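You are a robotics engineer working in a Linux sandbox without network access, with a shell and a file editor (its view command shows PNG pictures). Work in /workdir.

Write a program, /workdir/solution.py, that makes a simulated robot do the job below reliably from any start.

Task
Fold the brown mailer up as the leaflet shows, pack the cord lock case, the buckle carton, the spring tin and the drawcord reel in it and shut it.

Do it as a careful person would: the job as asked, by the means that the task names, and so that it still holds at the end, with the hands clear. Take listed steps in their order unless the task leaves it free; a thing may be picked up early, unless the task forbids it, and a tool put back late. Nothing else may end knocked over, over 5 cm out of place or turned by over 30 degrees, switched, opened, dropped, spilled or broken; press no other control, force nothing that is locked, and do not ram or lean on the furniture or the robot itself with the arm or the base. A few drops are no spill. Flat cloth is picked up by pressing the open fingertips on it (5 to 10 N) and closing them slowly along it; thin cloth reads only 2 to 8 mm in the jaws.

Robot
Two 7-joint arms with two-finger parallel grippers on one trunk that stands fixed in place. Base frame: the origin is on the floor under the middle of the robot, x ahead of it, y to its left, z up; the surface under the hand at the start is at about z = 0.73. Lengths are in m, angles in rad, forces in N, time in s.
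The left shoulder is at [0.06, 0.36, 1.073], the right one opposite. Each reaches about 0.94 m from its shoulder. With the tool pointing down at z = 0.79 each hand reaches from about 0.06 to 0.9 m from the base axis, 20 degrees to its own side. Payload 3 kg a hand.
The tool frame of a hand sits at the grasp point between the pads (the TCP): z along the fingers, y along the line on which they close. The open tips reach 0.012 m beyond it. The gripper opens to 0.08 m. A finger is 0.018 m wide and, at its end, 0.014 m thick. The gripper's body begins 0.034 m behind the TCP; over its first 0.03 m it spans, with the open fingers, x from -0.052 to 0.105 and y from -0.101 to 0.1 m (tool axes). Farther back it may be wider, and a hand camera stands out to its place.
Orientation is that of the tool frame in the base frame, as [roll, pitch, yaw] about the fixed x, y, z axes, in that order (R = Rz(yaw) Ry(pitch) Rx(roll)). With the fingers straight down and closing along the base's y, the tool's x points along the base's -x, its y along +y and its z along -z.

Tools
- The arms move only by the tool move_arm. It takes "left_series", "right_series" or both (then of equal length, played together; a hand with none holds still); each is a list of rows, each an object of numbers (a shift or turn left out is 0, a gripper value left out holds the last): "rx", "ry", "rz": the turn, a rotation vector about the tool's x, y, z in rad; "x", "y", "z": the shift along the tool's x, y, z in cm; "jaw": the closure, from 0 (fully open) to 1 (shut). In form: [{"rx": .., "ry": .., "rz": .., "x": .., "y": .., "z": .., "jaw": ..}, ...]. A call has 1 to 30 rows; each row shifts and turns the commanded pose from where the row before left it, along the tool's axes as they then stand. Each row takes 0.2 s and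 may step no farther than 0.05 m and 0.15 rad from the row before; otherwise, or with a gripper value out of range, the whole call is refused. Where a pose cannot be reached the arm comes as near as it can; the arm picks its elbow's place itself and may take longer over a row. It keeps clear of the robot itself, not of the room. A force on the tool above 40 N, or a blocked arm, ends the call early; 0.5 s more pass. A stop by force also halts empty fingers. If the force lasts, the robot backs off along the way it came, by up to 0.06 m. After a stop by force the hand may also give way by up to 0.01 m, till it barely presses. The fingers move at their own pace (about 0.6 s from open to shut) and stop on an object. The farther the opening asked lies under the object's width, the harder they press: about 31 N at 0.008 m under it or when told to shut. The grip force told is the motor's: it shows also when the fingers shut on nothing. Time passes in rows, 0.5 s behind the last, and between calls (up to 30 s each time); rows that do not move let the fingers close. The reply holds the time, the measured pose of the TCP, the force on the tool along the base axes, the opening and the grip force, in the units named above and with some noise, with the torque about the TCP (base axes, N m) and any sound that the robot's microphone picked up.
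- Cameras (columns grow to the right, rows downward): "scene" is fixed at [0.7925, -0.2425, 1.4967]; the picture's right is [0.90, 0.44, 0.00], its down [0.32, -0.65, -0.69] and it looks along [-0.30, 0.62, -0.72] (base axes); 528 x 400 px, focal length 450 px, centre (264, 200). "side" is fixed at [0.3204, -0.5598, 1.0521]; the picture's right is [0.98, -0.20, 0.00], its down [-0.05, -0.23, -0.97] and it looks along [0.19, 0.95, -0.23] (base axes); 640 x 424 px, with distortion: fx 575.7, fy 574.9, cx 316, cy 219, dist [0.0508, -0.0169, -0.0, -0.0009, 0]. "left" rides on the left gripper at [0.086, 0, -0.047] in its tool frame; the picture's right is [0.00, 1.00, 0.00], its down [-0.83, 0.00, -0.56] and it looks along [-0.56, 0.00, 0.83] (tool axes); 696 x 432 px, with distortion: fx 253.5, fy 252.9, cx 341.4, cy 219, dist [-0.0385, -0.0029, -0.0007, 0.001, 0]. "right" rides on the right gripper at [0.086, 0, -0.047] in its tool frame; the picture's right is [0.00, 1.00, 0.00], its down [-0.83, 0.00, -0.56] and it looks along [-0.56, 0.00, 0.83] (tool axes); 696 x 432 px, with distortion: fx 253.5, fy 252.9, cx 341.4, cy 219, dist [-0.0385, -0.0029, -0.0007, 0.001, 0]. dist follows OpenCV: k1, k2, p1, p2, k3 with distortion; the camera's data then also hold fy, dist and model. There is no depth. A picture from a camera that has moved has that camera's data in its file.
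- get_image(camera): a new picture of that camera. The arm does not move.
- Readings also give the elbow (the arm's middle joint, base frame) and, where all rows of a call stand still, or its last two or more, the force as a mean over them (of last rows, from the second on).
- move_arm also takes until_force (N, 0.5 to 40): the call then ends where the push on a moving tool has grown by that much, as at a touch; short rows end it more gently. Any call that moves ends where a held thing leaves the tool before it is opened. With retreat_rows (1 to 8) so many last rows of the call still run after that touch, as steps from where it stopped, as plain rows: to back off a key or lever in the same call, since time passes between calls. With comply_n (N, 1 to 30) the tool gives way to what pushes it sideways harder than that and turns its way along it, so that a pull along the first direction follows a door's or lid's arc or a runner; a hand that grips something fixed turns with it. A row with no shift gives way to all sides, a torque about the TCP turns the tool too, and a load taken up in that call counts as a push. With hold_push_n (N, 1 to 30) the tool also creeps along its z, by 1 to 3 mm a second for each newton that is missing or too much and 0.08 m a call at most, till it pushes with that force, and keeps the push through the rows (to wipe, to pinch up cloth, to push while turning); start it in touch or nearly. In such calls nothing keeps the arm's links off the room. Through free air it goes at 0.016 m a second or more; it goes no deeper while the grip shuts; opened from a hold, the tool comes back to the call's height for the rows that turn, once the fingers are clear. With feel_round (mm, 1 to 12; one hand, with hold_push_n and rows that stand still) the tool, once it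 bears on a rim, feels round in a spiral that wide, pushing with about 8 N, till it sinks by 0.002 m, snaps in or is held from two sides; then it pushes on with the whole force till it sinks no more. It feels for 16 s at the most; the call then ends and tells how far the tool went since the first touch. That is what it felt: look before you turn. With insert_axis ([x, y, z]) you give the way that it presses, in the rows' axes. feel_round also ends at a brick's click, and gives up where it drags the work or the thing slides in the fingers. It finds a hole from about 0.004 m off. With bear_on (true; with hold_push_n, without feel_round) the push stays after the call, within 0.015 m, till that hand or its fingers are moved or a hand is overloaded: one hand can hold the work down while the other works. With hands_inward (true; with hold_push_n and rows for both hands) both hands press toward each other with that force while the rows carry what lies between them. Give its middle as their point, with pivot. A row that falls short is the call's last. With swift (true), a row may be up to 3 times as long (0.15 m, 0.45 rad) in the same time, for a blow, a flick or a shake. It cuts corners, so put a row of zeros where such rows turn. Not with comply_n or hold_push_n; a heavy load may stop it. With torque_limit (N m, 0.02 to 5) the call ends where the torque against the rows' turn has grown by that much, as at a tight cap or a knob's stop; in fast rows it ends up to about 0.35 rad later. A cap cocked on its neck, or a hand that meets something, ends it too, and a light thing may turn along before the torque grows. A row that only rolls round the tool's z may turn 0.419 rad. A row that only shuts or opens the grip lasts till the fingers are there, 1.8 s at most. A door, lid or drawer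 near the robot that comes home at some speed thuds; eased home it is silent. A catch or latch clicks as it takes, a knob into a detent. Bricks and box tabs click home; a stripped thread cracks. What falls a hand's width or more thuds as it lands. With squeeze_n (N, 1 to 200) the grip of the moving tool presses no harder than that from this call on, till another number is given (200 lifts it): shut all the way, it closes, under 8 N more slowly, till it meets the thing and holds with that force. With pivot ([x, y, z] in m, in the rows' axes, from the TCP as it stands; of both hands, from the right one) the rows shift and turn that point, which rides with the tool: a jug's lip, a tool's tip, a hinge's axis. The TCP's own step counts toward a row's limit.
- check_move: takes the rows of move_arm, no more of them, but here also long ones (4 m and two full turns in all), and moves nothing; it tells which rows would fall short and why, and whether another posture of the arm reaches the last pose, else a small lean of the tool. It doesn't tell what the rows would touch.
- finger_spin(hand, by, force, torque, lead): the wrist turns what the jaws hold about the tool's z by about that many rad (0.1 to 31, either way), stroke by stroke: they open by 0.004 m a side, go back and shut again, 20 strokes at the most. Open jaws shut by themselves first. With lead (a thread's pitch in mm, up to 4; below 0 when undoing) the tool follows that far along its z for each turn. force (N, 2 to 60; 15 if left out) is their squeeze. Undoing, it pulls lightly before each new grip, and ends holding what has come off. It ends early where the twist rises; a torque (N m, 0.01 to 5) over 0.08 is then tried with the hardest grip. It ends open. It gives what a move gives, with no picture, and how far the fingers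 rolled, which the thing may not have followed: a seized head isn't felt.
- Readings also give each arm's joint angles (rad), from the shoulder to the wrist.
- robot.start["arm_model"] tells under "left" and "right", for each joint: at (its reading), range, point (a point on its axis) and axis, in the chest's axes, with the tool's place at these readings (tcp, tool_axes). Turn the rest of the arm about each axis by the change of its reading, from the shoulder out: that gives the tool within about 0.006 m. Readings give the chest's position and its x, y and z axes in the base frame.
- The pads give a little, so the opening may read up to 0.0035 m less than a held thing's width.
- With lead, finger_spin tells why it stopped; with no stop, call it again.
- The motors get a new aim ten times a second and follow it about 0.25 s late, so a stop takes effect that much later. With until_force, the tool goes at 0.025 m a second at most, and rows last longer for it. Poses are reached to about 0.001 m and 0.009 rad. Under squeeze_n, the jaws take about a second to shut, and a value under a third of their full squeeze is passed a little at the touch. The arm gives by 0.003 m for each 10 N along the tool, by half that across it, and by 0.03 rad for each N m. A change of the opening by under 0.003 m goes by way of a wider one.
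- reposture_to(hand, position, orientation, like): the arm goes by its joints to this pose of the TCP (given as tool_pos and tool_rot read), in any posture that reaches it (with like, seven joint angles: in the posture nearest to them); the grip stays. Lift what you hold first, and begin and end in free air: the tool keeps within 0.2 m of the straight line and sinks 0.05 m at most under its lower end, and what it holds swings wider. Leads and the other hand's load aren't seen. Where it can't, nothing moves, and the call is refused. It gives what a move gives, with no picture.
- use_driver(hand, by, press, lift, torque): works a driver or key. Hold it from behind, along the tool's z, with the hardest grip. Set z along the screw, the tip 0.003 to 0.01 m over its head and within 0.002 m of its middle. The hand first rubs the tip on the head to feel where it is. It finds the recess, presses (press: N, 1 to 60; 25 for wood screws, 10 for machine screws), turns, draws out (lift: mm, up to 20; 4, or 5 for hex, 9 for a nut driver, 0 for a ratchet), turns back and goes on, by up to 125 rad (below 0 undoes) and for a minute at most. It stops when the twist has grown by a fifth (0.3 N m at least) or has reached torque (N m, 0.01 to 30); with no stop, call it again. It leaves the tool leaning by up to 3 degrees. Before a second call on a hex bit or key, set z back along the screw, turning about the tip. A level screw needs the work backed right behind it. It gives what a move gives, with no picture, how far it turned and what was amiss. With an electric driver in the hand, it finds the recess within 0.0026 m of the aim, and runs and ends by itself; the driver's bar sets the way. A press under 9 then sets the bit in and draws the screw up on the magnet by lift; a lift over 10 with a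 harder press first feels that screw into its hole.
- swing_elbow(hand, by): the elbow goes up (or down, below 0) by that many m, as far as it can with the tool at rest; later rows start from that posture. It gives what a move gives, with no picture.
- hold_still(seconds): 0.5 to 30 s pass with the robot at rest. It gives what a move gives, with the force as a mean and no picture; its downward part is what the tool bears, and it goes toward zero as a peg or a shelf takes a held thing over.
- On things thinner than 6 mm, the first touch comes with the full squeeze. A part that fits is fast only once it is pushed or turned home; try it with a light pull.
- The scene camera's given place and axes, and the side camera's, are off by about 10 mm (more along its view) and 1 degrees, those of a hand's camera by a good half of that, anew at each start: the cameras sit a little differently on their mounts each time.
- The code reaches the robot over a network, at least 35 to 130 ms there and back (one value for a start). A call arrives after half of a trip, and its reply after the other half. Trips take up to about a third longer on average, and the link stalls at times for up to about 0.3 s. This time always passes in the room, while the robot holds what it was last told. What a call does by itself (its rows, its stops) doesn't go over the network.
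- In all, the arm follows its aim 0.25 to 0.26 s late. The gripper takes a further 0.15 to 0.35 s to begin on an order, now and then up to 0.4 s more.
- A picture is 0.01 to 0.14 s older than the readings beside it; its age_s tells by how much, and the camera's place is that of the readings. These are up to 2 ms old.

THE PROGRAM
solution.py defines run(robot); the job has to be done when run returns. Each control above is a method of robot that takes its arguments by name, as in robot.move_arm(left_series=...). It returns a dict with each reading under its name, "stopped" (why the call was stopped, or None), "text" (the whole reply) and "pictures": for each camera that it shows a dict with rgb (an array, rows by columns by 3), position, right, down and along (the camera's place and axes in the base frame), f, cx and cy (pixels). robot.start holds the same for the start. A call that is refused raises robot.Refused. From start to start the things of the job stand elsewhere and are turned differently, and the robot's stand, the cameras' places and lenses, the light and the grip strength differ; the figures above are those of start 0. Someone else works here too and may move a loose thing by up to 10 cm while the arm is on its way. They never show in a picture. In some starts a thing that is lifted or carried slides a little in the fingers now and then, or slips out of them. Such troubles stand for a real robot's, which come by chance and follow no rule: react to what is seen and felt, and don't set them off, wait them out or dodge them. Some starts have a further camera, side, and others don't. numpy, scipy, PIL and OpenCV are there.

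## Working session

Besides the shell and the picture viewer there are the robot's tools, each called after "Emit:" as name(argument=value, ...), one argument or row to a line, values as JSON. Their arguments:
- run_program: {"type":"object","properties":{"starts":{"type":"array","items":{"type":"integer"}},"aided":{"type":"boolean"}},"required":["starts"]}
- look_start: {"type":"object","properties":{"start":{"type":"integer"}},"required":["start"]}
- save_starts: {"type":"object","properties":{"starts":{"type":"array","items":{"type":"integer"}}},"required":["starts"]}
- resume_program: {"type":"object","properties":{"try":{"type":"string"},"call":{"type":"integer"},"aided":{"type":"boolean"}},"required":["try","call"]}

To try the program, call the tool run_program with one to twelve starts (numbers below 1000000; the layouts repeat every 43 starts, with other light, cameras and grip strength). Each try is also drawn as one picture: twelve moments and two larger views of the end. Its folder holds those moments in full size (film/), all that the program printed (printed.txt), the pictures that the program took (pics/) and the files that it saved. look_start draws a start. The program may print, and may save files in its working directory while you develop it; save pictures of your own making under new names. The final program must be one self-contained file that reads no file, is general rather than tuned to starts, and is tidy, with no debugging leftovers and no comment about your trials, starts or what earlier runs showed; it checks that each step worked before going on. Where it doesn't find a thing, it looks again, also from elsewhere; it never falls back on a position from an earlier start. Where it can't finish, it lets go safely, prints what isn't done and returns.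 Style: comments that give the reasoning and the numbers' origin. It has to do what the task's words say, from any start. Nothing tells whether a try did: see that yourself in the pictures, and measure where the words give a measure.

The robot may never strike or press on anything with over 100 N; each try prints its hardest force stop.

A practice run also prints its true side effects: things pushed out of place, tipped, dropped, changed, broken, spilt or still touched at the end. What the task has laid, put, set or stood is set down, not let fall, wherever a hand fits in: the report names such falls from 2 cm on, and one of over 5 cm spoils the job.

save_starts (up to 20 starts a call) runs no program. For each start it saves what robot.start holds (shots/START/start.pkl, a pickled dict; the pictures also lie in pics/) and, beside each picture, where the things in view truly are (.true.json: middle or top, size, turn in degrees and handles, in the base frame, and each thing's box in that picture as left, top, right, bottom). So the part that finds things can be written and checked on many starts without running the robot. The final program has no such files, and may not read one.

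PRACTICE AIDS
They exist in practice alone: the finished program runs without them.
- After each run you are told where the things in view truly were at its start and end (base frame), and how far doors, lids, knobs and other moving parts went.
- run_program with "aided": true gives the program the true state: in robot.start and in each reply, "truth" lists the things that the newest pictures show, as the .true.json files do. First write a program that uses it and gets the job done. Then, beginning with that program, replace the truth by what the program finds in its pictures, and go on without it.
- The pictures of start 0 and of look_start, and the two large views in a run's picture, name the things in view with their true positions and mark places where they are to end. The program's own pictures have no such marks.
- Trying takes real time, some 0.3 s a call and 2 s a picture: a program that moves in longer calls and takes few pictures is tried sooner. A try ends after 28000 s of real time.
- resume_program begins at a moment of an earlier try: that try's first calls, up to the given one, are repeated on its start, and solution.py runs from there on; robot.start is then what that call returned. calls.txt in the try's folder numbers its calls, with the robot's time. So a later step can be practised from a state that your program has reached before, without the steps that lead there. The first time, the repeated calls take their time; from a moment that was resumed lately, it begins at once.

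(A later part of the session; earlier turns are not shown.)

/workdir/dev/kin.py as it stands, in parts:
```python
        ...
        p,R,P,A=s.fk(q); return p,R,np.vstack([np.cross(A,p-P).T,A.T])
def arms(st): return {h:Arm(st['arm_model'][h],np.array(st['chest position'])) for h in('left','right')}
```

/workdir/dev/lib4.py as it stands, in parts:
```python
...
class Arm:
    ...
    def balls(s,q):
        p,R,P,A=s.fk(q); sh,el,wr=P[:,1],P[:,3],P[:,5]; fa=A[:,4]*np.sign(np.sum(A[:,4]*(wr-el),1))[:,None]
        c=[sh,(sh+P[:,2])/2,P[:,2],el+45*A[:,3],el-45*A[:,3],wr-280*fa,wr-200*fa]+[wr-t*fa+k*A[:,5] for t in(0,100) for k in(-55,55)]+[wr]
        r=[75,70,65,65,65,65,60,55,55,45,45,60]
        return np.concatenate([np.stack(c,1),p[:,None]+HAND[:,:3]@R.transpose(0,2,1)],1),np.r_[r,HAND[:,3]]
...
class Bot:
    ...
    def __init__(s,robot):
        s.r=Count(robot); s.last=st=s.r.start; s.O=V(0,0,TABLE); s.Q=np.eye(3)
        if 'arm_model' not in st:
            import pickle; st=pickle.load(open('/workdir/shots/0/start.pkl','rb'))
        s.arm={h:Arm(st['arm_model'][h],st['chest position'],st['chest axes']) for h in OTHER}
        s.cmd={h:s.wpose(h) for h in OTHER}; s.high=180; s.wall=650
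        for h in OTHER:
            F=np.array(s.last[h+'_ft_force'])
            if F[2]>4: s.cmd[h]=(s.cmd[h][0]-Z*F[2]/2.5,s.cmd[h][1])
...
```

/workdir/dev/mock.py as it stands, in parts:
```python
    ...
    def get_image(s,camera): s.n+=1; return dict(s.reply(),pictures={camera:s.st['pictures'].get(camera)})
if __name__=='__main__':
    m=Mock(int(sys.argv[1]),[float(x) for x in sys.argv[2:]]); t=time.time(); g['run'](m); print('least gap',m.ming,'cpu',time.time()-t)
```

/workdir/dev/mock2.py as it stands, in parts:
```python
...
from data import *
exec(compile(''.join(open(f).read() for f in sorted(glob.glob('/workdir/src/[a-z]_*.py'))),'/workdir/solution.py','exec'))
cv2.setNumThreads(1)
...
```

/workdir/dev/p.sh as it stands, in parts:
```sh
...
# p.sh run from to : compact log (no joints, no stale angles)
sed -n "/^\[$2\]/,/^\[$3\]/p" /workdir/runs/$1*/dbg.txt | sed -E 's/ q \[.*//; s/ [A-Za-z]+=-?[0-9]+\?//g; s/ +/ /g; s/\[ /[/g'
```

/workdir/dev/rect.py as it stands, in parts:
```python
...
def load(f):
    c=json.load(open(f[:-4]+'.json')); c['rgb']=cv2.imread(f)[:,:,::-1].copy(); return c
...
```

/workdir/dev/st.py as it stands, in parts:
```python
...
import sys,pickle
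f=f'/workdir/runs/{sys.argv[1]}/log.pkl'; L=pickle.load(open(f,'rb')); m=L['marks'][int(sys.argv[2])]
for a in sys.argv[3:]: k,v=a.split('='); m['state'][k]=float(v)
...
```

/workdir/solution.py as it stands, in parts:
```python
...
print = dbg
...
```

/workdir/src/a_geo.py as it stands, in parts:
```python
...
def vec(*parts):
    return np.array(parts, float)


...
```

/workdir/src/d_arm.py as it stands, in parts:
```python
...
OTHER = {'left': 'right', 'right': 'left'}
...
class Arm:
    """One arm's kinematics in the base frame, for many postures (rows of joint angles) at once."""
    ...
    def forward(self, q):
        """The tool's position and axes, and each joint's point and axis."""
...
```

Emit:
run_program(
  starts=[100,103,108],
  aided=true,
)

```text
start 100: the program ran to its end; ended at 102 s after 52 calls; force stops 0; side effects: none; picture: runs/072_start100/film.png
truly, at the start (base frame, m): brown mailer middle [0.445, 0.042, 0.731], turned -105.0 degrees; cord lock case middle [0.594, 0.366, 0.741], turned 161.0 degrees; brown mailer inside top [0.449, 0.041, 0.733], turned -105.0 degrees; buckle carton middle [0.603, 0.237, 0.74], turned -28.0 degrees; spring tin middle [0.689, 0.253, 0.74], turned -149.0 degrees; drawcord reel middle [0.462, 0.468, 0.74], turned 38.0 degrees; mailer leaflet middle [0.862, -0.005, 0.863], turned -95.0 degrees; brown mailer tuck flap middle [0.683, -0.023, 0.731], turned to -0.0 degrees (shut 90.0, open 0.0); brown mailer lid middle [0.606, -0.002, 0.731], turned to -0.0 degrees (shut 90.0, open 0.0); brown mailer right lid wing middle [0.58, -0.102, 0.731], turned to 0.0 degrees (shut 90.0, open 0.0); brown mailer left lid wing middle [0.634, 0.097, 0.731], turned to 0.0 degrees (shut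 90.0, open 0.0); brown mailer back wall middle [0.526, 0.02, 0.731], turned to -0.0 degrees (shut 90.0, open 0.0); brown mailer right back ear middle [0.495, -0.09, 0.731], turned to 0.0 degrees (shut 90.0, open 0.0); brown mailer left back ear middle [0.555, 0.13, 0.731], turned to 0.0 degrees (shut 90.0, open 0.0); brown mailer left inner wall middle [0.494, 0.222, 0.731], turned to 0.0 degrees (shut 90.0, open 0.0); brown mailer right outer wall middle [0.412, -0.076, 0.731], turned to -0.0 degrees (shut 90.0, open 0.0)
truly, at the end (base frame, m): brown mailer middle [0.447, 0.042, 0.732], turned -105.0 degrees; cord lock case middle [0.594, 0.366, 0.741], turned 161.0 degrees; brown mailer inside top [0.451, 0.041, 0.733], turned -105.0 degrees; buckle carton middle [0.472, 0.354, 0.74], turned 13.0 degrees; spring tin middle [0.689, 0.253, 0.74], turned -149.0 degrees; drawcord reel middle [0.462, 0.468, 0.74], turned 38.0 degrees; brown mailer back wall middle [0.529, 0.02, 0.732], turned to -0.0 degrees (shut 90.0, open 0.0); brown mailer left back ear middle [0.558, 0.131, 0.732], turned to 0.1 degrees (shut 90.0, open 0.0); brown mailer lid middle [0.609, -0.002, 0.732], turned to 0.0 degrees (shut 90.0, open 0.0); brown mailer left outer wall middle [0.48, 0.161, 0.732], turned to 0.5 degrees (shut 90.0, open 0.0); brown mailer front wall middle [0.378, 0.062, 0.755], turned to 54.8 degrees (shut 90.0, open 0.0); brown mailer left lid wing middle [0.637, 0.097, 0.732], turned to 0.1 degrees (shut 90.0, open 0.0); brown mailer left front ear middle [0.409, 0.172, 0.754], turned to 0.0 degrees (shut 90.0, open 0.0); brown mailer left wall top middle [0.489, 0.192, 0.732], turned to -0.0 degrees (shut 90.0, open 0.0); brown mailer right back ear middle [0.497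, -0.09, 0.732], turned to 0.0 degrees (shut 90.0, open 0.0); brown mailer left inner wall middle [0.497, 0.222, 0.732], turned to -0.0 degrees (shut 90.0, open 0.0)
truly, parts that move: brown mailer tuck flap turns from 90 (shut) to 0 (open) degrees: -0 at the start, -0 to -0 on the way, -0 at the end; brown mailer lid turns from 90 (shut) to 0 (open) degrees: -0 at the start, -0 to -0 on the way, 0 at the end; brown mailer right lid wing turns from 90 (shut) to 0 (open) degrees: 0 at the start, 0 to 0.1 on the way, 0.1 at the end; brown mailer left lid wing turns from 90 (shut) to 0 (open) degrees: 0 at the start, 0 to 0.1 on the way, 0.1 at the end; brown mailer back wall turns from 90 (shut) to 0 (open) degrees: -0 at the start, -0 to 1.6 on the way, -0 at the end; brown mailer right back ear turns from 90 (shut) to 0 (open) degrees: 0 at the start, 0 to 0 on the way, 0 at the end; brown mailer left back ear turns from 90 (shut) to 0 (open) degrees: 0 at the start, 0 to 0.1 on the way, 0.1 at the end; brown mailer left inner wall turns from 90 (shut) to 0 (open) degrees: 0 at the start, 0 to 0 on the way, -0 at the end
[52] === end t=102 real 53 F=55 M(1,2,2) y0 t0

start 103: the program ran to its end; ended at 80 s after 40 calls; force stops 0; side effects: none; picture: runs/072_start103/film.png
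truly, at the start (base frame, m): brown mailer middle [0.532, 0.079, 0.731], turned -78.0 degrees; cord lock case middle [0.432, 0.371, 0.741], turned -41.0 degrees; brown mailer inside top [0.536, 0.079, 0.733], turned -78.0 degrees; buckle carton middle [0.791, 0.434, 0.74], turned 77.0 degrees; spring tin middle [0.58, 0.374, 0.74], turned -37.0 degrees; drawcord reel middle [0.639, 0.307, 0.74], turned 178.0 degrees; brown mailer front wall middle [0.449, 0.062, 0.731], turned to 0.0 degrees (shut 90.0, open 0.0); brown mailer right front ear middle [0.473, -0.05, 0.731], turned to -0.0 degrees (shut 90.0, open 0.0); brown mailer right outer wall middle [0.556, -0.042, 0.731], turned to -0.0 degrees (shut 90.0, open 0.0); brown mailer left front ear middle [0.427, 0.174, 0.731], turned to -0.0 degrees (shut 90.0, open 0.0); brown mailer back wall middle [0.615, 0.095, 0.731], turned to -0.0 degrees (shut 90.0, open 0.0); brown mailer right wall top middle [0.563, -0.073, 0.731], turned to 0.0 degrees (shut 90.0, open 0.0); brown mailer left outer wall middle [0.507, 0.199, 0.731], turned to -0.0 degrees (shut 90.0, open 0.0); brown mailer right back ear middle [0.636, -0.017, 0.731], turned to 0.0 degrees (shut 90.0, open 0.0); brown mailer right inner wall middle [0.569, -0.104, 0.731], turned to 0.0 degrees (shut 90.0, open 0.0); brown mailer left wall top middle [0.501, 0.23, 0.731], turned to 0.0 degrees (shut 90.0, open 0.0)
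truly, at the end (base frame, m): brown mailer middle [0.536, 0.079, 0.732], turned -79.0 degrees; cord lock case middle [0.432, 0.371, 0.741], turned -41.0 degrees; brown mailer inside top [0.54, 0.08, 0.733], turned -79.0 degrees; buckle carton middle [0.791, 0.434, 0.74], turned 77.0 degrees; spring tin middle [0.58, 0.374, 0.74], turned -37.0 degrees; drawcord reel middle [0.639, 0.307, 0.74], turned 178.0 degrees; brown mailer back wall middle [0.619, 0.096, 0.732], turned to -0.0 degrees (shut 90.0, open 0.0); brown mailer left back ear middle [0.595, 0.208, 0.732], turned to 0.1 degrees (shut 90.0, open 0.0); brown mailer lid middle [0.7, 0.112, 0.731], turned to 0.0 degrees (shut 90.0, open 0.0); brown mailer left outer wall middle [0.512, 0.2, 0.732], turned to 0.1 degrees (shut 90.0, open 0.0); brown mailer front wall middle [0.464, 0.065, 0.754], turned to 53.1 degrees (shut 90.0, open 0.0); brown mailer left lid wing middle [0.681, 0.213, 0.732], turned to 0.1 degrees (shut 90.0, open 0.0); brown mailer left front ear middle [0.443, 0.178, 0.754], turned to 0.0 degrees (shut 90.0, open 0.0); brown mailer left wall top middle [0.506, 0.231, 0.732], turned to -0.0 degrees (shut 90.0, open 0.0); brown mailer right back ear middle [0.639, -0.017, 0.732], turned to 0.0 degrees (shut 90.0, open 0.0); brown mailer left inner wall middle [0.5, 0.263, 0.732], turned to -0.0 degrees (shut 90.0, open 0.0)
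truly, parts that move: brown mailer front wall turns from 90 (shut) to 0 (open) degrees: 0 at the start, 0 to 96.6 on the way, 53.1 at the end; brown mailer right front ear turns from 90 (shut) to 0 (open) degrees: -0 at the start, -0 to -0 on the way, -0 at the end; brown mailer right outer wall turns from 90 (shut) to 0 (open) degrees: -0 at the start, -0 to -0 on the way, -0 at the end; brown mailer left front ear turns from 90 (shut) to 0 (open) degrees: -0 at the start, -0 to -0 on the way, 0 at the end; brown mailer back wall turns from 90 (shut) to 0 (open) degrees: -0 at the start, -0 to -0 on the way, -0 at the end; brown mailer right wall top turns from 90 (shut) to 0 (open) degrees: 0 at the start, 0 to 0 on the way, 0 at the end; brown mailer left outer wall turns from 90 (shut) to 0 (open) degrees: -0 at the start, -0 to 0.1 on the way, 0.1 at the end; brown mailer right back ear turns from 90 (shut) to 0 (open) degrees: 0 at the start, 0 to 0 on the way, 0 at the end
[40] === end t=80 real 45 F=53 M(1,5,2) y-0 t0

start 108: the program ran to its end; ended at 96 s after 54 calls; force stops 0; side effects: none; picture: runs/072_start108/film.png
truly, at the start (base frame, m): brown mailer middle [0.48, 0.083, 0.731], turned -106.0 degrees; cord lock case middle [0.631, 0.322, 0.741], turned 156.0 degrees; brown mailer inside top [0.484, 0.082, 0.733], turned -106.0 degrees; buckle carton middle [0.76, 0.282, 0.74], turned -96.0 degrees; spring tin middle [0.462, 0.352, 0.74], turned 161.0 degrees; drawcord reel middle [0.635, 0.397, 0.74], turned -175.0 degrees; brown mailer right outer wall middle [0.445, -0.034, 0.731], turned to -0.0 degrees (shut 90.0, open 0.0); brown mailer right wall top middle [0.436, -0.065, 0.731], turned to 0.0 degrees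 (shut 90.0, open 0.0); brown mailer right front ear middle [0.368, -0.003, 0.731], turned to -0.0 degrees (shut 90.0, open 0.0); brown mailer right inner wall middle [0.427, -0.096, 0.731], turned to 0.0 degrees (shut 90.0, open 0.0); brown mailer right back ear middle [0.527, -0.05, 0.731], turned to 0.0 degrees (shut 90.0, open 0.0); brown mailer front wall middle [0.399, 0.107, 0.731], turned to 0.0 degrees (shut 90.0, open 0.0); brown mailer left front ear middle [0.432, 0.216, 0.731], turned to -0.0 degrees (shut 90.0, open 0.0); brown mailer back wall middle [0.561, 0.059, 0.731], turned to -0.0 degrees (shut 90.0, open 0.0); brown mailer left inner wall middle [0.532, 0.262, 0.731], turned to 0.0 degrees (shut 90.0, open 0.0); brown mailer right lid wing middle [0.612, -0.063, 0.731], turned to 0.0 degrees (shut 90.0, open 0.0)
truly, at the end (base frame, m): brown mailer middle [0.486, 0.082, 0.732], turned -106.0 degrees; cord lock case middle [0.631, 0.322, 0.741], turned 156.0 degrees; brown mailer inside top [0.49, 0.081, 0.733], turned -106.0 degrees; buckle carton middle [0.76, 0.282, 0.74], turned -96.0 degrees; spring tin middle [0.462, 0.352, 0.74], turned 161.0 degrees; drawcord reel middle [0.635, 0.397, 0.74], turned -175.0 degrees; brown mailer left front ear middle [0.449, 0.212, 0.754], turned to 0.0 degrees (shut 90.0, open 0.0); liner ring middle [0.525, -0.265, 0.75], turned -90.0 degrees; brown mailer left wall top middle [0.53, 0.231, 0.732], turned to -0.0 degrees (shut 90.0, open 0.0); brown mailer left outer wall middle [0.52, 0.2, 0.732], turned to 0.2 degrees (shut 90.0, open 0.0); brown mailer left inner wall middle [0.539, 0.261, 0.732], turned to -0.0 degrees (shut 90.0, open 0.0); brown mailer front wall middle [0.416, 0.103, 0.755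], turned to 53.7 degrees (shut 90.0, open 0.0); brown mailer right inner wall middle [0.433, -0.097, 0.732], turned to -0.0 degrees (shut 90.0, open 0.0); brown mailer right wall top middle [0.442, -0.066, 0.732], turned to -0.0 degrees (shut 90.0, open 0.0); brown mailer right back ear middle [0.533, -0.051, 0.732], turned to 0.1 degrees (shut 90.0, open 0.0); brown mailer left back ear middle [0.598, 0.168, 0.732], turned to 0.1 degrees (shut 90.0, open 0.0)
truly, parts that move: brown mailer right outer wall turns from 90 (shut) to 0 (open) degrees: -0 at the start, -0 to -0 on the way, -0 at the end; brown mailer right wall top turns from 90 (shut) to 0 (open) degrees: 0 at the start, 0 to 0 on the way, -0 at the end; brown mailer right front ear turns from 90 (shut) to 0 (open) degrees: -0 at the start, -0 to -0 on the way, 0 at the end; brown mailer right inner wall turns from 90 (shut) to 0 (open) degrees: 0 at the start, 0 to 0 on the way, -0 at the end; brown mailer right back ear turns from 90 (shut) to 0 (open) degrees: 0 at the start, 0 to 0.1 on the way, 0.1 at the end; brown mailer front wall turns from 90 (shut) to 0 (open) degrees: 0 at the start, 0 to 97.4 on the way, 53.7 at the end; brown mailer left front ear turns from 90 (shut) to 0 (open) degrees: -0 at the start, -0 to -0 on the way, 0 at the end; brown mailer back wall turns from 90 (shut) to 0 (open) degrees: -0 at the start, -0 to 0.6 on the way, -0 at the end
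[54] === end t=96 real 52 F=54 M(2,0,2) y1 t0
```

```bash
cd /workdir; for s in 100 108; do grep -m1 '] room' runs/072_start$s/dbg.txt | cut -c1-120; sed -n '/=== 2/,$p' runs/072_start$s/dbg.txt | sed -E 's/ [A-Za-z]+=-?[0-9]+\?//g; s/ +/ /g' | cut -c1-210; done; grep -n swing_elbow runs/072*/calls.txt; sed -n 28,55p runs/071_start108/calls.txt; sed -n 15,45p runs/071_start103/calls.txt
```

```text
[14] room 304.0 554.0 758.0 {'x': np.float64(403.0), 'y': 34.0, 'yaw': -90} {'x': 490, 'y': 34.0, 'yaw': -90} {'left': a
[25] === 2 raising the front wall t=45 real 22
[26] swing l cost 3.4 [-0.4 0.2 1. 2.3 -0.3 0.7 -2.6] 
[27] LOOK l 0.96 err(-1.3,-0.1) -0.5 
[28] approach:979 l [-35 40 50] e [ 1.5 -1.2 0.9] F [0.2 0.4 0. ] w 75.6 | M(1,0,1) y0 t0 q [-0.07 0.92 0.71 1.72 -0.35 1.35 -2.61]
[29] raise_front:1437 l [-35 40 23] e [ 1.4 1.2 -0.4] F [-0.7 -0.1 1.9] w 75.6 | M(1,0,2) y0 t0 q [-0.05 0.98 0.68 1.7 -0.38 1.32 -2.61]
[30] raise_front:1438 l [-35 40 14] e [0.8 1.8 4.3] F [-0.1 -2.4 10.5] w 75.6 | M(1,1,2) y0 t0 q [-0.06 0.97 0.68 1.72 -0.4 1.28 -2.61]
[31] press:763 l [-35 40 9] e [0.7 1.8 8.9] F [ 1.9 -6.3 23.8] w 75.7 | M(1,1,1) y0 t0 q [-0.06 0.97 0.68 1.72 -0.4 1.27 -2.61]
[32] press:763 l [-35 40 8] e [ 0.7 1.8 10.2] F [ 1.9 -9.5 26.8] w 75.7 | M(1,1,1) y0 t0 q [-0.06 0.97 0.68 1.72 -0.4 1.27 -2.61]
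[33] raise_front:1441 l [-35 39 8] e [ 0.7 3.3 10.2] F [ 1.2 -3. 24.7] w 75.7 | M(1,1,1) y0 t0 q [-0.06 0.97 0.68 1.73 -0.4 1.27 -2.61]
[35] swing r cost 6.1 [ 0.5 0.2 0.5 2.2 -0.2 0.7 -1.8] 
[36] LOOK r 0.97 err(-0.1,-2.0) -0.4 
[37] approach:979 r [ -35 -135 33] e [ 0.6 -1.3 0.4] F [-0.1 -0.3 0.2] w 0.0 | M(0,2,1) y0 t0 q [ 0.69 0.59 0.32 2.2 -0.54 0.42 -1.55]
[38] lift_edge:1394 r [ -35 -132 17] e [0.9 0.2 0.2] F [0.3 0.4 0. ] w 0.0 | M(0,2,1) y0 t0 q [ 0.7 0.63 0.3 2.18 -0.56 0.4 -1.54]
[39] lift_edge:1395 r [ -35 -121 13] e [-0.2 -1.3 0.2] F [ 0.1 -3.3 0.5] w 0.0 | M(0,2,1) y0 t0 q [ 0.69 0.65 0.29 2.16 -0.57 0.4 -1.56]
[40] lift_edge:1399 r [ -35 -119 13] e [-0.4 -2.9 0.2] F [ 0.6 -5.6 2.4] w 0.0 | M(0,2,1) y0 t0 q [ 0.69 0.65 0.3 2.16 -0.56 0.4 -1.56]
[42] lift_edge:1402 r [ -35 -114 18] e [-1. -6.3 -1.2] F [ 0.6 -10.4 -0.8] w 0.0 | F=8 M(-0,4,3) y0 t2 q [ 1.14 0.62 -0.07 2.15 -0.96 0.46 -0.83]
[43] lift_edge:1404 r [-35 -92 54] e [-1.1 -2. -0.2] F [ 0.6 -5. 0.4] w 0.0 | F=58 M(-0,4,2) y-1 t0 q [ 1.07 0.53 -0.04 2.17 -0.93 0.5 -1. ]
[44] lift_edge:1405 r [ -35 -136 29] e [-0.2 -0.3 0.3] F [-0.4 0.3 -0.5] w 0.0 | F=26 M(-0,4,1) y-1 t0 q [ 1.14 0.58 -0.03 2.17 -0.97 0.51 -0.88]
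[45] raise_front:1446 r [-35 -58 47] e [-2.1 -1.6 0.4] F [ 1.7 -4.3 1.1] w 0.0 | F=99 M(-0,4,1) y-1 t0 q [ 1.01 0.56 -0.05 2.13 -0.95 0.48 -1.04]
[47] raise_front:1448 r [ -35 -143 50] e [ 0.4 -0.2 -0.6] F [ 0.1 -0.2 0. ] w 0.0 | F=55 M(-0,4,1) y-1 t0 q [ 1.15 0.52 -0.02 2.2 -0.93 0.53 -0.91]
[48] raise_front:1449 r [ -35 -143 200] e [-0.6 -3.2 -1.8] F [-0.3 1.4 0.7] w 0.0 | F=55 M(-0,4,1) y-1 t0 q [ 0.79 0.18 0.29 2.25 -0.08 0.72 -1.74]
[49] LOOK r 0.98 err(-0.6,-1.7) 0.4 F55(+1)
[50] swing r cost 1.7 [ 1.1 -1.1 -0.5 2.2 -0.5 2. 0.6] 
[51] release:997 l [-35 75 70] e [0.3 1.3 2.4] F [-0.5 -0.1 -0.2] w 79.9 | F=55 M(1,2,2) y0 t0 q [-0.04 0.95 0.7 1.57 -0.35 1.46 -2.63]
[52] raise_front:1453 l [-35 75 200] e [ 0.7 -1.4 0.1] F [ 0.1 -0.2 0.4] w 79.9 | F=55 M(1,2,2) y0 t0 q [-0.31 0.34 0.9 2.17 -0.38 0.78 -2.57]
[52] === end t=102 real 53 F=55 M(1,2,2) y0 t0
[14] room 354.0 552.0 814.0 {'x': 420, 'y': 32.0, 'yaw': -90} {'x': 490, 'y': 32.0, 'yaw': -90} {'left': array([ -2.2,  
[14] === 2 raising the front wall t=24 real 14
[15] swing l cost 3.7 [-0.6 0.4 1.2 2.2 -0.5 0.8 -2.6] 
[16] LOOK l 0.93 err(-0.4,-0.2) -0.3 
[17] approach:979 l [-35 40 50] e [-1. -0.1 0.5] F [-0.2 -0.4 0.9] w 80.1 | M(0,0,1) y0 t0 q [-0.19 1. 0.78 1.65 -0.48 1.44 -2.64]
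[18] raise_front:1437 l [-35 40 23] e [-0.3 -0.7 -0.6] F [ 0. -0.5 2. ] w 80.1 | M(0,0,2) y0 t0 q [-0.17 1.04 0.75 1.64 -0.5 1.4 -2.63]
[19] raise_front:1438 l [-35 40 14] e [0.8 1.1 4.3] F [-2.5 -4.7 14.4] w 80.1 | M(1,2,2) y0 t0 q [-0.18 1.04 0.75 1.66 -0.52 1.36 -2.63]
[20] press:763 l [-35 40 10] e [0.9 1.1 8.2] F [ -3. -10. 25.8] w 80.1 | M(1,2,1) y0 t0 q [-0.18 1.04 0.75 1.66 -0.52 1.36 -2.63]
[21] raise_front:1441 l [-35 39 10] e [0.9 2.6 8.2] F [-3. -3.8 22.6] w 80.1 | M(1,2,1) y0 t0 q [-0.18 1.04 0.75 1.66 -0.52 1.35 -2.63]
[23] swing r cost 6.1 [ 0.9 0.3 0.2 2. -0.1 0.8 -1.9] 
[24] LOOK r 0.98 err(-1.7,-0.7) -0.1 
[25] approach:979 r [ -35 -135 33] e [ 0.4 -0.8 -1.7] F [ 0.8 -0.1 0.2] w 0.1 | M(2,1,1) y0 t0 q [ 0.89 0.67 0.14 2. -0.26 0.48 -1.77]
[26] lift_edge:1394 r [ -35 -132 17] e [ 0.4 -0.7 0. ] F [-0.2 0. 0.4] w 0.1 | M(2,1,1) y0 t0 q [ 0.89 0.7 0.13 1.99 -0.26 0.46 -1.77]
[27] lift_edge:1395 r [ -35 -121 13] e [-0.2 -2.6 0.3] F [-0.3 -4. -0.1] w 0.1 | M(2,1,1) y0 t0 q [ 0.88 0.72 0.13 1.97 -0.27 0.46 -1.78]
[29] lift_edge:1402 r [ -35 -116 18] e [-1.1 -6.8 -1.1] F [ 0.2 -11.5 -1. ] w 0.1 | F=7 M(1,4,2) y-1 t1 q [ 1.33 0.73 -0.27 1.99 -0.62 0.44 -1.11]
[30] lift_edge:1404 r [-35 -92 54] e [-1.1 -4.4 1.9] F [ 4.5 -8.7 5.8] w 0.1 | F=56 M(1,5,1) y-1 t0 q [ 1.26 0.64 -0.25 2. -0.62 0.49 -1.24]
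[31] lift_edge:1405 r [ -35 -136 29] e [-0.7 -0.7 -0.3] F [-0.4 -0.2 -0.2] w 0.1 | F=25 M(1,5,1) y-1 t0 q [ 1.35 0.69 -0.26 2.01 -0.61 0.47 -1.16]
[32] raise_front:1446 r [-35 -58 47] e [-1.8 -3. 1.2] F [-1.3 -4.3 1.7] w 0.1 | F=97 M(1,5,1) y-1 t0 q [ 1.21 0.68 -0.25 1.97 -0.61 0.46 -1.29]
[34] raise_front:1448 r [ -35 -143 50] e [ 0.2 -0.5 0.1] F [ 1.2 0.3 -0.5] w 0.1 | F=54 M(1,5,1) y-1 t0 q [ 1.36 0.64 -0.25 2.03 -0.61 0.51 -1.16]
[35] raise_front:1449 r [ -35 -143 200] e [-0.3 1.1 -0.1] F [-0.4 -0.5 -0.9] w 0.1 | F=54 M(1,4,1) y-1 t0 q [ 0.99 0.31 0.06 2.04 -0.03 0.79 -1.79]
[36] LOOK r 1.00 err(-1.8,-0.5) 0.3 F54(+1)
[37] NOTE ['the left forearm leant on something, up to 23 N']
[37] STOP stopped (left hand): the arm was blocked (hand on something outside); the commanded pose is now the measured one
[37] swing FAILED right 2.2712424254516748 [[ 1. 0.1 0. 2.1 -0.1 1. -1.4]]
raising the front wall: stopped (left hand): the arm was blocked (hand on something outside); the commanded pose is now the measured one
[38] NOTE ['the left forearm leant on something, up to 13 N']
[38] release:997 l [-32 81 83] e [-1. -0.3 -0.5] F [-0.2 0. -1.5] w 80.1 | F=54 M(-0,6,2) y0 t0 q [-0.16 1.01 0.81 1.51 -0.49 1.52 -2.65]
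[39] NOTE ['left hand out of reach, approached as far as the arm can: row 4 (row 4: the arm would meet the other arm; short by 0.008 m and 0.07 rad)']
[39] let_go:1014 l [-35 80 162] e [0. 0. 0.] F [-0.7 -0.6 0.4] w 80.1 | F=54 M(-0,6,2) y0 t0 q [-0.59 1.19 1.38 1.78 -1. 1.54 -2.34]
[40] give_way:783 r [300 49 301] e [2.3 3.4 0.7] F [ 0.4 0.2 -1.1] w 0.1 | F=54 M(486,82,2) y-106 t0 q [ 1. -0.17 0.06 2.37 -0.08 0.93 -1.34]
[46] let_go:1014 l [-35 80 162] e [0.3 0.2 0.1] F [-0.1 0.2 -0.3] w 80.1 | F=54 M(-0,6,2) y0 t0 q [-0.5 0.91 1.16 1.81 -0.73 1.35 -2.48]
[47] swing r cost 0.3 [-0.1 -1. 0. 2.8 0. 1.4 -0.1] 
[50] swing:860 l [-63 77 200] e [0.4 0.2 0.7] F [0.2 0.7 0.6] w 80.1 | F=54 M(-50,-4,2) y-16 t0 q [-0.63 0.62 1.19 2.08 -0.72 0.94 -2.46]
[51] swing l cost 0.4 [ 0.4 -0.3 -0.1 2.5 -0. 1. -1.3] 
[52] swing r cost 0.4 [ 0.5 -0.2 -0.1 2.4 -0. 1. -1.1] 
[54] LOOK lr 1.00 err(-1.6,-0.1) -0.6 F55(+1)
[54] === end t=96 real 52 F=54 M(2,0,2) y1 t0
runs/072_start108/calls.txt:41:41 79.9 s swing_elbow
runs/072_start108/calls.txt:42:42 80.8 s swing_elbow
runs/072_start108/calls.txt:43:43 81.8 s swing_elbow
runs/072_start108/calls.txt:44:44 82.7 s swing_elbow
runs/072_start108/calls.txt:45:45 83.7 s swing_elbow
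runs/072_start108/calls.txt:46:46 84.6 s swing_elbow
runs/072_start108/calls.txt:48:48 88.2 s swing_elbow
runs/072_start108/calls.txt:49:49 89.1 s swing_elbow
28 66.3 s move_arm
29 67.1 s move_arm
30 69.7 s move_arm
31 71.5 s move_arm
32 76.5 s move_arm
33 80.0 s hold_still
34 82.4 s move_arm
35 84.0 s move_arm
36 84.1 s get_image
37 86.4 s reposture_to
38 88.4 s move_arm
39 90.5 s move_arm
40 91.7 s move_arm
41 92.6 s swing_elbow
42 93.6 s swing_elbow
43 94.5 s swing_elbow
44 95.5 s swing_elbow
45 96.4 s swing_elbow
46 97.3 s swing_elbow
47 100.3 s reposture_to
48 101.3 s swing_elbow
49 102.2 s swing_elbow
50 103.6 s move_arm
51 106.5 s reposture_to
52 109.6 s reposture_to
53 109.6 s get_image
54 109.8 s get_image
55 114.2 s reposture_to
15 41.7 s reposture_to
16 41.8 s get_image
17 43.4 s move_arm
18 44.4 s move_arm
19 45.5 s move_arm
20 46.9 s move_arm
21 47.6 s move_arm
22 50.5 s reposture_to
23 50.5 s get_image
24 52.0 s move_arm
25 53.2 s move_arm
26 55.8 s move_arm
27 62.1 s move_arm
28 64.0 s move_arm
29 65.8 s move_arm
30 67.9 s move_arm
31 69.3 s move_arm
32 73.4 s reposture_to
33 75.4 s reposture_to
34 77.9 s reposture_to
35 80.3 s reposture_to
36 80.3 s get_image
37 80.4 s get_image
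38 86.4 s reposture_to
39 86.5 s get_image
40 88.4 s move_arm
41 89.3 s move_arm
42 90.5 s move_arm
43 91.8 s move_arm
44 92.8 s move_arm
45 93.5 s move_arm
```

```bash
cd /workdir; cat > dev/g1.py <<'P'
import pickle,sys,glob,numpy as np
np.set_printoptions(precision=1,suppress=True,linewidth=200)
exec(''.join(open(f).read() for f in sorted(glob.glob('/workdir/src/[a-z]_*.py'))))
L=pickle.load(open(f'/workdir/runs/{sys.argv[1]}/log.pkl','rb')); m=L['model']
arm={h:Arm(m['arm_model'][h],m['chest position'],m['chest axes']) for h in OTHER}
wall=list(L['marks'].values())[0]['room']['wall']
def rep(ql,qr):
    a,b=arm['left'].balls(np.array([ql])),arm['right'].balls(np.array([qr]))
    d=np.linalg.norm(a[0][0][:,None]-b[0][0],axis=2)-a[1][:,None]-b[1]
    idx=np.dstack(np.unravel_index(np.argsort(d.ravel())[:4],d.shape))[0]
    w=wall-a[0][0][:,1]-a[1]
    print([(int(i),int(j),round(d[i,j])) for i,j in idx],'wall',int(w[5:].argmin()+5),round(w[5:].min()))
if __name__=='__main__':
    ql=[-0.18,1.04,0.75,1.66,-0.52,1.35,-2.63]
    rep(ql,[0.99,0.31,0.06,2.04,-0.03,0.79,-1.79]); rep(ql,[1.0,0.1,0,2.1,-0.1,1.0,-1.4]); rep([-0.16,1.01,0.81,1.51,-0.49,1.52,-2.65],[1.0,0.1,0,2.1,-0.1,1.0,-1.4]); rep([-0.59,1.19,1.38,1.78,-1.,1.54,-2.34],[1.0,0.1,0,2.1,-0.1,1.0,-1.4])
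    rep(ql,[1.21,0.68,-0.25,1.97,-0.61,0.46,-1.29])
P
python3 dev/g1.py 072_start108; sed -n '/=== 2/,/=== 3/p' runs/066_start57/dbg.txt | sed -E 's/ [A-Za-z]+=-?[0-9]+\?//g; s/ +/ /g' | cut -c1-210 | grep -v "lift_edge"; grep -h "leant" runs/0[56]*/dbg.txt | wc -l;  grep "leant" runs/0[56]*/dbg.txt | cut -c1-150
```

```text
[(13, 26, 28), (8, 34, 41), (8, 33, 45), (11, 26, 47)] wall 7 73
[(13, 16, 40), (13, 17, 42), (10, 17, 48), (10, 16, 57)] wall 7 73
[(10, 29, 59), (13, 17, 59), (10, 17, 59), (8, 33, 65)] wall 6 79
[(13, 29, 38), (13, 17, 44), (11, 17, 55), (11, 29, 59)] wall 6 -41
[(28, 26, 25), (31, 26, 47), (11, 26, 53), (21, 26, 54)] wall 7 73
[25] === 2 raising the front wall t=51 real 89
[26] swing l cost 3.4 [-0.4 0.2 1. 2.3 -0.3 0.7 -2.6] 
[27] LOOK l 0.96 err(-0.7,-0.0) -0.4 
[28] approach:976 l [-35 40 50] e [ 1.5 -2.6 -0.1] F [0.1 0.5 0.6] w 76.1 | M(1,0,1) y0 t0 q [-0.08 0.92 0.71 1.73 -0.35 1.35 -2.61]
[29] raise_front:1424 l [-35 40 23] e [ 0.1 -0.6 -0.6] F [ 0.1 -1.8 3.3] w 76.1 | M(1,0,2) y0 t0 q [-0.06 0.97 0.68 1.71 -0.38 1.31 -2.61]
[30] raise_front:1425 l [-35 40 14] e [1.2 0.8 4.3] F [-1.1 -4.6 13.2] w 76.1 | M(1,2,2) y0 t0 q [-0.06 0.97 0.68 1.73 -0.39 1.27 -2.6 ]
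[31] press:760 l [-35 40 10] e [1.2 0.8 8.5] F [-1.3 -7.8 24.1] w 76.1 | M(1,2,1) y0 t0 q [-0.06 0.97 0.68 1.73 -0.39 1.27 -2.6 ]
[32] press:760 l [-35 40 8] e [1.2 0.8 9.6] F [-2.2 -8.3 28.3] w 76.1 | M(1,2,1) y0 t0 q [-0.06 0.97 0.68 1.73 -0.39 1.27 -2.6 ]
[33] raise_front:1428 l [-35 39 8] e [1.2 2.3 9.7] F [-0.3 -5.2 25.6] w 76.1 | M(1,2,1) y0 t0 q [-0.06 0.97 0.68 1.73 -0.39 1.27 -2.6 ]
[35] swing r cost 6.2 [ 0.5 0.2 0.5 2.2 -0.2 0.7 -1.8] 
[36] LOOK r 0.98 err(-1.5,-1.8) -0.1 
[37] approach:976 r [ -35 -135 33] e [ 1.4 -1.5 -4.3] F [ 0.8 0.1 -0.1] w 0.0 | M(1,2,1) y0 t0 q [ 0.7 0.6 0.31 2.2 -0.54 0.41 -1.55]
[45] raise_front:1433 r [-35 -58 47] e [-0.6 -2.1 0.9] F [ 0.7 -4.4 1.6] w 0.0 | F=98 M(1,5,1) y-1 t0 q [ 1.01 0.56 -0.05 2.14 -0.96 0.47 -1.04]
[47] raise_front:1435 r [ -35 -143 50] e [-0.8 -2.3 -1.3] F [ 0.2 1. -0.2] w 0.0 | F=54 M(2,5,1) y-1 t0 q [ 1.14 0.53 -0.01 2.19 -0.93 0.54 -0.91]
[48] raise_front:1436 r [ -35 -143 200] e [-2.3 -0.5 -0.5] F [ 0.3 -0.7 0. ] w 0.0 | F=54 M(2,5,1) y-1 t0 q [ 0.78 0.19 0.3 2.24 -0.09 0.73 -1.74]
[49] LOOK r 0.99 err(-2.6,-2.2) 0.5 F54(+0)
[50] NOTE ['the left forearm leant on something, up to 28 N']
[50] STOP stopped (left hand): the arm was blocked (hand on something outside); the commanded pose is now the measured one
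[50] swing FAILED right 1.9827518402819175 [[ 0.8 -0. 0.2 2.2 -0.1 0.9 -1.3]]
raising the front wall: stopped (left hand): the arm was blocked (hand on something outside); the commanded pose is now the measured one
[51] NOTE ['the left forearm leant on something, up to 6 N']
[51] STOP stopped in row 1 (left hand): the arm was blocked (arm near the other arm); the commanded pose is now the measured one
[51] release:992 l [-34 45 18] e [0. 0. 0.] F [-0.9 0.1 -0.5] w 80.0 | F=54 M(-1,6,2) y-1 t0 q [-0.06 0.97 0.68 1.72 -0.4 1.26 -2.6 ]
[52] swing r cost 1.3 [ 1.1 -1.1 -0.5 2.2 -0.5 2. 0.6] 
[53] swing:857 l [-30 7 200] e [-0.1 -1.7 0.5] F [-0.3 0. 0.1] w 80.0 | F=54 M(-8,-39,2) y-16 t0 q [-0.39 0.25 0.99 2.29 -0.31 0.74 -2.59]
[54] swing l cost 0.4 [ 0.4 -0.3 -0.1 2.5 -0. 1. -1.3] 
[55] swing r cost 0.5 [ 0.5 -0.2 -0.1 2.4 -0. 1. -1.1] 
[57] LOOK lr 1.00 err(-1.4,0.2) 0.2 F54(+0)
[57] === 3 bending the back crease t=119 real 208
27
runs/053_start10/dbg.txt:[20] NOTE ['the left forearm leant on something, up to 4 N']
runs/053_start10/dbg.txt:[33] NOTE ['the left forearm leant on something, up to 8 N']
runs/053_start18/dbg.txt:[68] NOTE ['the left forearm leant on something, up to 44 N']
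runs/053_start4/dbg.txt:[50] NOTE ['the left forearm leant on something, up to 23 N']
runs/053_start4/dbg.txt:[51] NOTE ['the left forearm leant on something, up to 18 N']
runs/053_start4/dbg.txt:[52] NOTE ['the left forearm leant on something, up to 4 N']
runs/053_start8/dbg.txt:[47] NOTE ['the left forearm leant on something, up to 48 N']
runs/053_start8/dbg.txt:[48] NOTE ['the left forearm leant on something, up to 21 N']
runs/053_start8/dbg.txt:[49] NOTE ['the left forearm leant on something, up to 12 N']
runs/053_start8/dbg.txt:[62] NOTE ['the left forearm leant on something, up to 51 N']
runs/053_start8/dbg.txt:[63] NOTE ['the left forearm leant on something, up to 21 N']
runs/053_start8/dbg.txt:[64] NOTE ['the left forearm leant on something, up to 31 N']
runs/053_start8/dbg.txt:[65] NOTE ['the left forearm leant on something, up to 39 N']
runs/062_start12/dbg.txt:[279] NOTE ['the left forearm leant on something, up to 4 N']
runs/062_start12/dbg.txt:[387] NOTE ['the right wrist leant on something, up to 17 N']
runs/062_start12/dbg.txt:[388] NOTE ['the right wrist leant on something, up to 27 N']
runs/062_start12/dbg.txt:[389] NOTE ['the right wrist leant on something, up to 30 N']
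runs/062_start12/dbg.txt:[390] NOTE ['the right wrist leant on something, up to 30 N']
runs/062_start5/dbg.txt:[450] NOTE ['the right wrist leant on something, up to 18 N']
runs/062_start5/dbg.txt:[451] NOTE ['the right wrist leant on something, up to 11 N']
runs/062_start5/dbg.txt:[460] NOTE ['the right wrist leant on something, up to 51 N', 'hardest press of base, trunk or arm so far: 50 N']
runs/062_start5/dbg.txt:[461] NOTE ['the right wrist leant on something, up to 13 N', 'hardest press of base, trunk or arm so far: 50 N']
runs/062_start5/dbg.txt:[470] NOTE ['the right wrist leant on something, up to 18 N', 'hardest press of base, trunk or arm so far: 50 N']
runs/062_start5/dbg.txt:[471] NOTE ['the right wrist leant on something, up to 9 N', 'hardest press of base, trunk or arm so far: 50 N']
runs/064_start24/dbg.txt:[304] NOTE ['the left forearm leant on something, up to 8 N']
runs/066_start57/dbg.txt:[50] NOTE ['the left forearm leant on something, up to 28 N']
runs/066_start57/dbg.txt:[51] NOTE ['the left forearm leant on something, up to 6 N']
```

```bash
cd /workdir; cat > dev/g2.py <<'P'
import sys; sys.argv=['','072_start108']
exec(open('/workdir/dev/g1.py').read().split('if __name__')[0])
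goal=np.array([1.1,-1.1,-0.5,2.2,-0.5,2.,0.6])
for ql,qr in (([-0.18,1.04,0.75,1.66,-0.52,1.35,-2.63],[0.99,0.31,0.06,2.04,-0.03,0.79,-1.79]),([-0.06,0.97,0.68,1.73,-0.39,1.27,-2.6],[0.78,0.19,0.3,2.24,-0.09,0.73,-1.74])):
    p,R,P,D=arm['left'].forward(np.array([ql])); wrist=P[0,5]; fa=D[0,4]*np.sign(D[0,4]@(wrist-P[0,3])); ax=D[0,5]; third=np.cross(fa,ax)
    print('wrist',wrist,'forearm',fa,'axis',ax)
    for s in np.arange(0,0.31,0.04):
        q=np.array(qr)+s*(goal-qr); print(round(s,2),q,end=' '); rep(ql,q)
        p,R,_,_=arm['right'].forward(q[None])
        for name,pt in (('corner',(0,-100,-70)),('cam',(100,0,-59)),('plug',(0,-90,-122))):
            d=p[0]+R[0]@vec(*pt)-wrist; print('     ',name,np.round([-d@fa,d@ax,d@third]),end='')
        print()
P
python3 dev/g2.py; ls runs/072_start108/film
```

```text
wrist [598.4 130.7 959.5] forearm [ 0.4 -0.6 -0.7] axis [ 0.6  0.7 -0.3]
0.0 [ 1.   0.3  0.1  2.  -0.   0.8 -1.8] [(13, 26, 28), (8, 34, 41), (8, 33, 45), (11, 26, 47)] wall 7 73
      corner [ 190.  -58. -150.]      cam [  78. -102.  -75.]      plug [ 220.  -81. -114.]
0.04 [ 1.   0.3  0.   2.  -0.   0.8 -1.7] [(13, 26, 20), (11, 26, 45), (8, 33, 46), (10, 29, 47)] wall 7 73
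      corner [ 192.  -65. -117.]      cam [  83. -123.  -46.]      plug [223. -89. -83.]
0.08 [ 1.   0.2  0.   2.1 -0.1  0.9 -1.6] [(13, 26, 28), (10, 17, 35), (10, 29, 42), (10, 16, 48)] wall 7 73
      corner [193. -74. -84.]      cam [  88. -145.  -19.]      plug [226. -99. -51.]
0.12 [ 1.   0.1 -0.   2.1 -0.1  0.9 -1.5] [(10, 17, 29), (10, 16, 37), (13, 16, 38), (13, 17, 42)] wall 7 73
      corner [193. -86. -51.]      cam [  93. -169.    6.]      plug [ 228. -112.  -19.]
0.16 [ 1.   0.1 -0.   2.1 -0.1  1.  -1.4] [(13, 16, 32), (10, 17, 35), (10, 16, 38), (13, 17, 42)] wall 7 73
      corner [ 192. -101.  -18.]      cam [  97. -194.   31.]      plug [ 228. -126.   12.]
0.2 [ 1.   0.  -0.1  2.1 -0.1  1.  -1.3] [(13, 16, 38), (13, 36, 44), (10, 16, 50), (10, 17, 51)] wall 7 73
      corner [ 191. -118.   15.]      cam [ 102. -221.   53.]      plug [ 228. -143.   43.]
0.24 [ 1.  -0.  -0.1  2.1 -0.1  1.1 -1.2] [(13, 16, 55), (13, 36, 55), (13, 17, 70), (10, 16, 71)] wall 7 73
      corner [ 188. -137.   46.]      cam [ 106. -249.   74.]      plug [ 226. -162.   73.]
0.28 [ 1.  -0.1 -0.1  2.1 -0.2  1.1 -1.1] [(13, 36, 75), (13, 16, 79), (13, 17, 94), (10, 16, 99)] wall 7 73
      corner [ 184. -159.   77.]      cam [ 109. -278.   93.]      plug [ 224. -184.  102.]
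wrist [563.2  91.2 959. ] forearm [ 0.3 -0.6 -0.7] axis [ 0.6  0.7 -0.3]
0.0 [ 0.8  0.2  0.3  2.2 -0.1  0.7 -1.7] [(13, 26, 43), (8, 34, 51), (11, 26, 53), (8, 33, 58)] wall 7 105
      corner [ 175.  -62. -176.]      cam [  70. -103.  -90.]      plug [ 208.  -87. -142.]
0.04 [ 0.8  0.1  0.3  2.2 -0.1  0.8 -1.6] [(13, 26, 31), (11, 26, 47), (8, 34, 52), (8, 33, 55)] wall 7 105
      corner [ 177.  -66. -145.]      cam [  76. -120.  -63.]      plug [ 212.  -91. -113.]
0.08 [ 0.8  0.1  0.2  2.2 -0.1  0.8 -1.6] [(13, 26, 30), (11, 26, 50), (10, 29, 54), (10, 17, 55)] wall 7 105
      corner [ 179.  -72. -113.]      cam [  81. -140.  -37.]      plug [215. -97. -84.]
0.12 [ 0.8  0.   0.2  2.2 -0.1  0.9 -1.5] [(10, 17, 40), (13, 26, 41), (13, 17, 46), (13, 16, 47)] wall 7 105
      corner [181. -80. -81.]      cam [  87. -161.  -12.]      plug [ 218. -106.  -54.]
0.16 [ 0.8 -0.   0.2  2.2 -0.2  0.9 -1.4] [(13, 16, 31), (10, 17, 35), (13, 17, 37), (10, 16, 42)] wall 7 105
      corner [182. -91. -49.]      cam [  93. -183.   12.]      plug [ 221. -117.  -24.]
0.2 [ 0.8 -0.1  0.1  2.2 -0.2  1.  -1.3] [(13, 16, 27), (13, 17, 38), (13, 36, 39), (10, 17, 39)] wall 7 105
      corner [ 184. -105.  -16.]      cam [  99. -207.   33.]      plug [ 223. -131.    7.]
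0.24 [ 0.9 -0.1  0.1  2.2 -0.2  1.  -1.2] [(13, 16, 35), (13, 36, 40), (13, 17, 49), (10, 17, 54)] wall 7 105
      corner [ 184. -121.   16.]      cam [ 105. -233.   54.]      plug [ 225. -147.   37.]
0.28 [ 0.9 -0.2  0.1  2.2 -0.2  1.1 -1.1] [(13, 36, 53), (13, 16, 54), (13, 17, 69), (10, 16, 75)] wall 7 105
      corner [ 184. -141.   47.]      cam [ 111. -259.   72.]      plug [ 226. -166.   66.]
00_0s.png
01_7s.png
02_20s.png
03_32s.png
04_42s.png
05_47s.png
06_59s.png
07_68s.png
08_79s.png
09_85s.png
10_96s.png
11_96s.png
```

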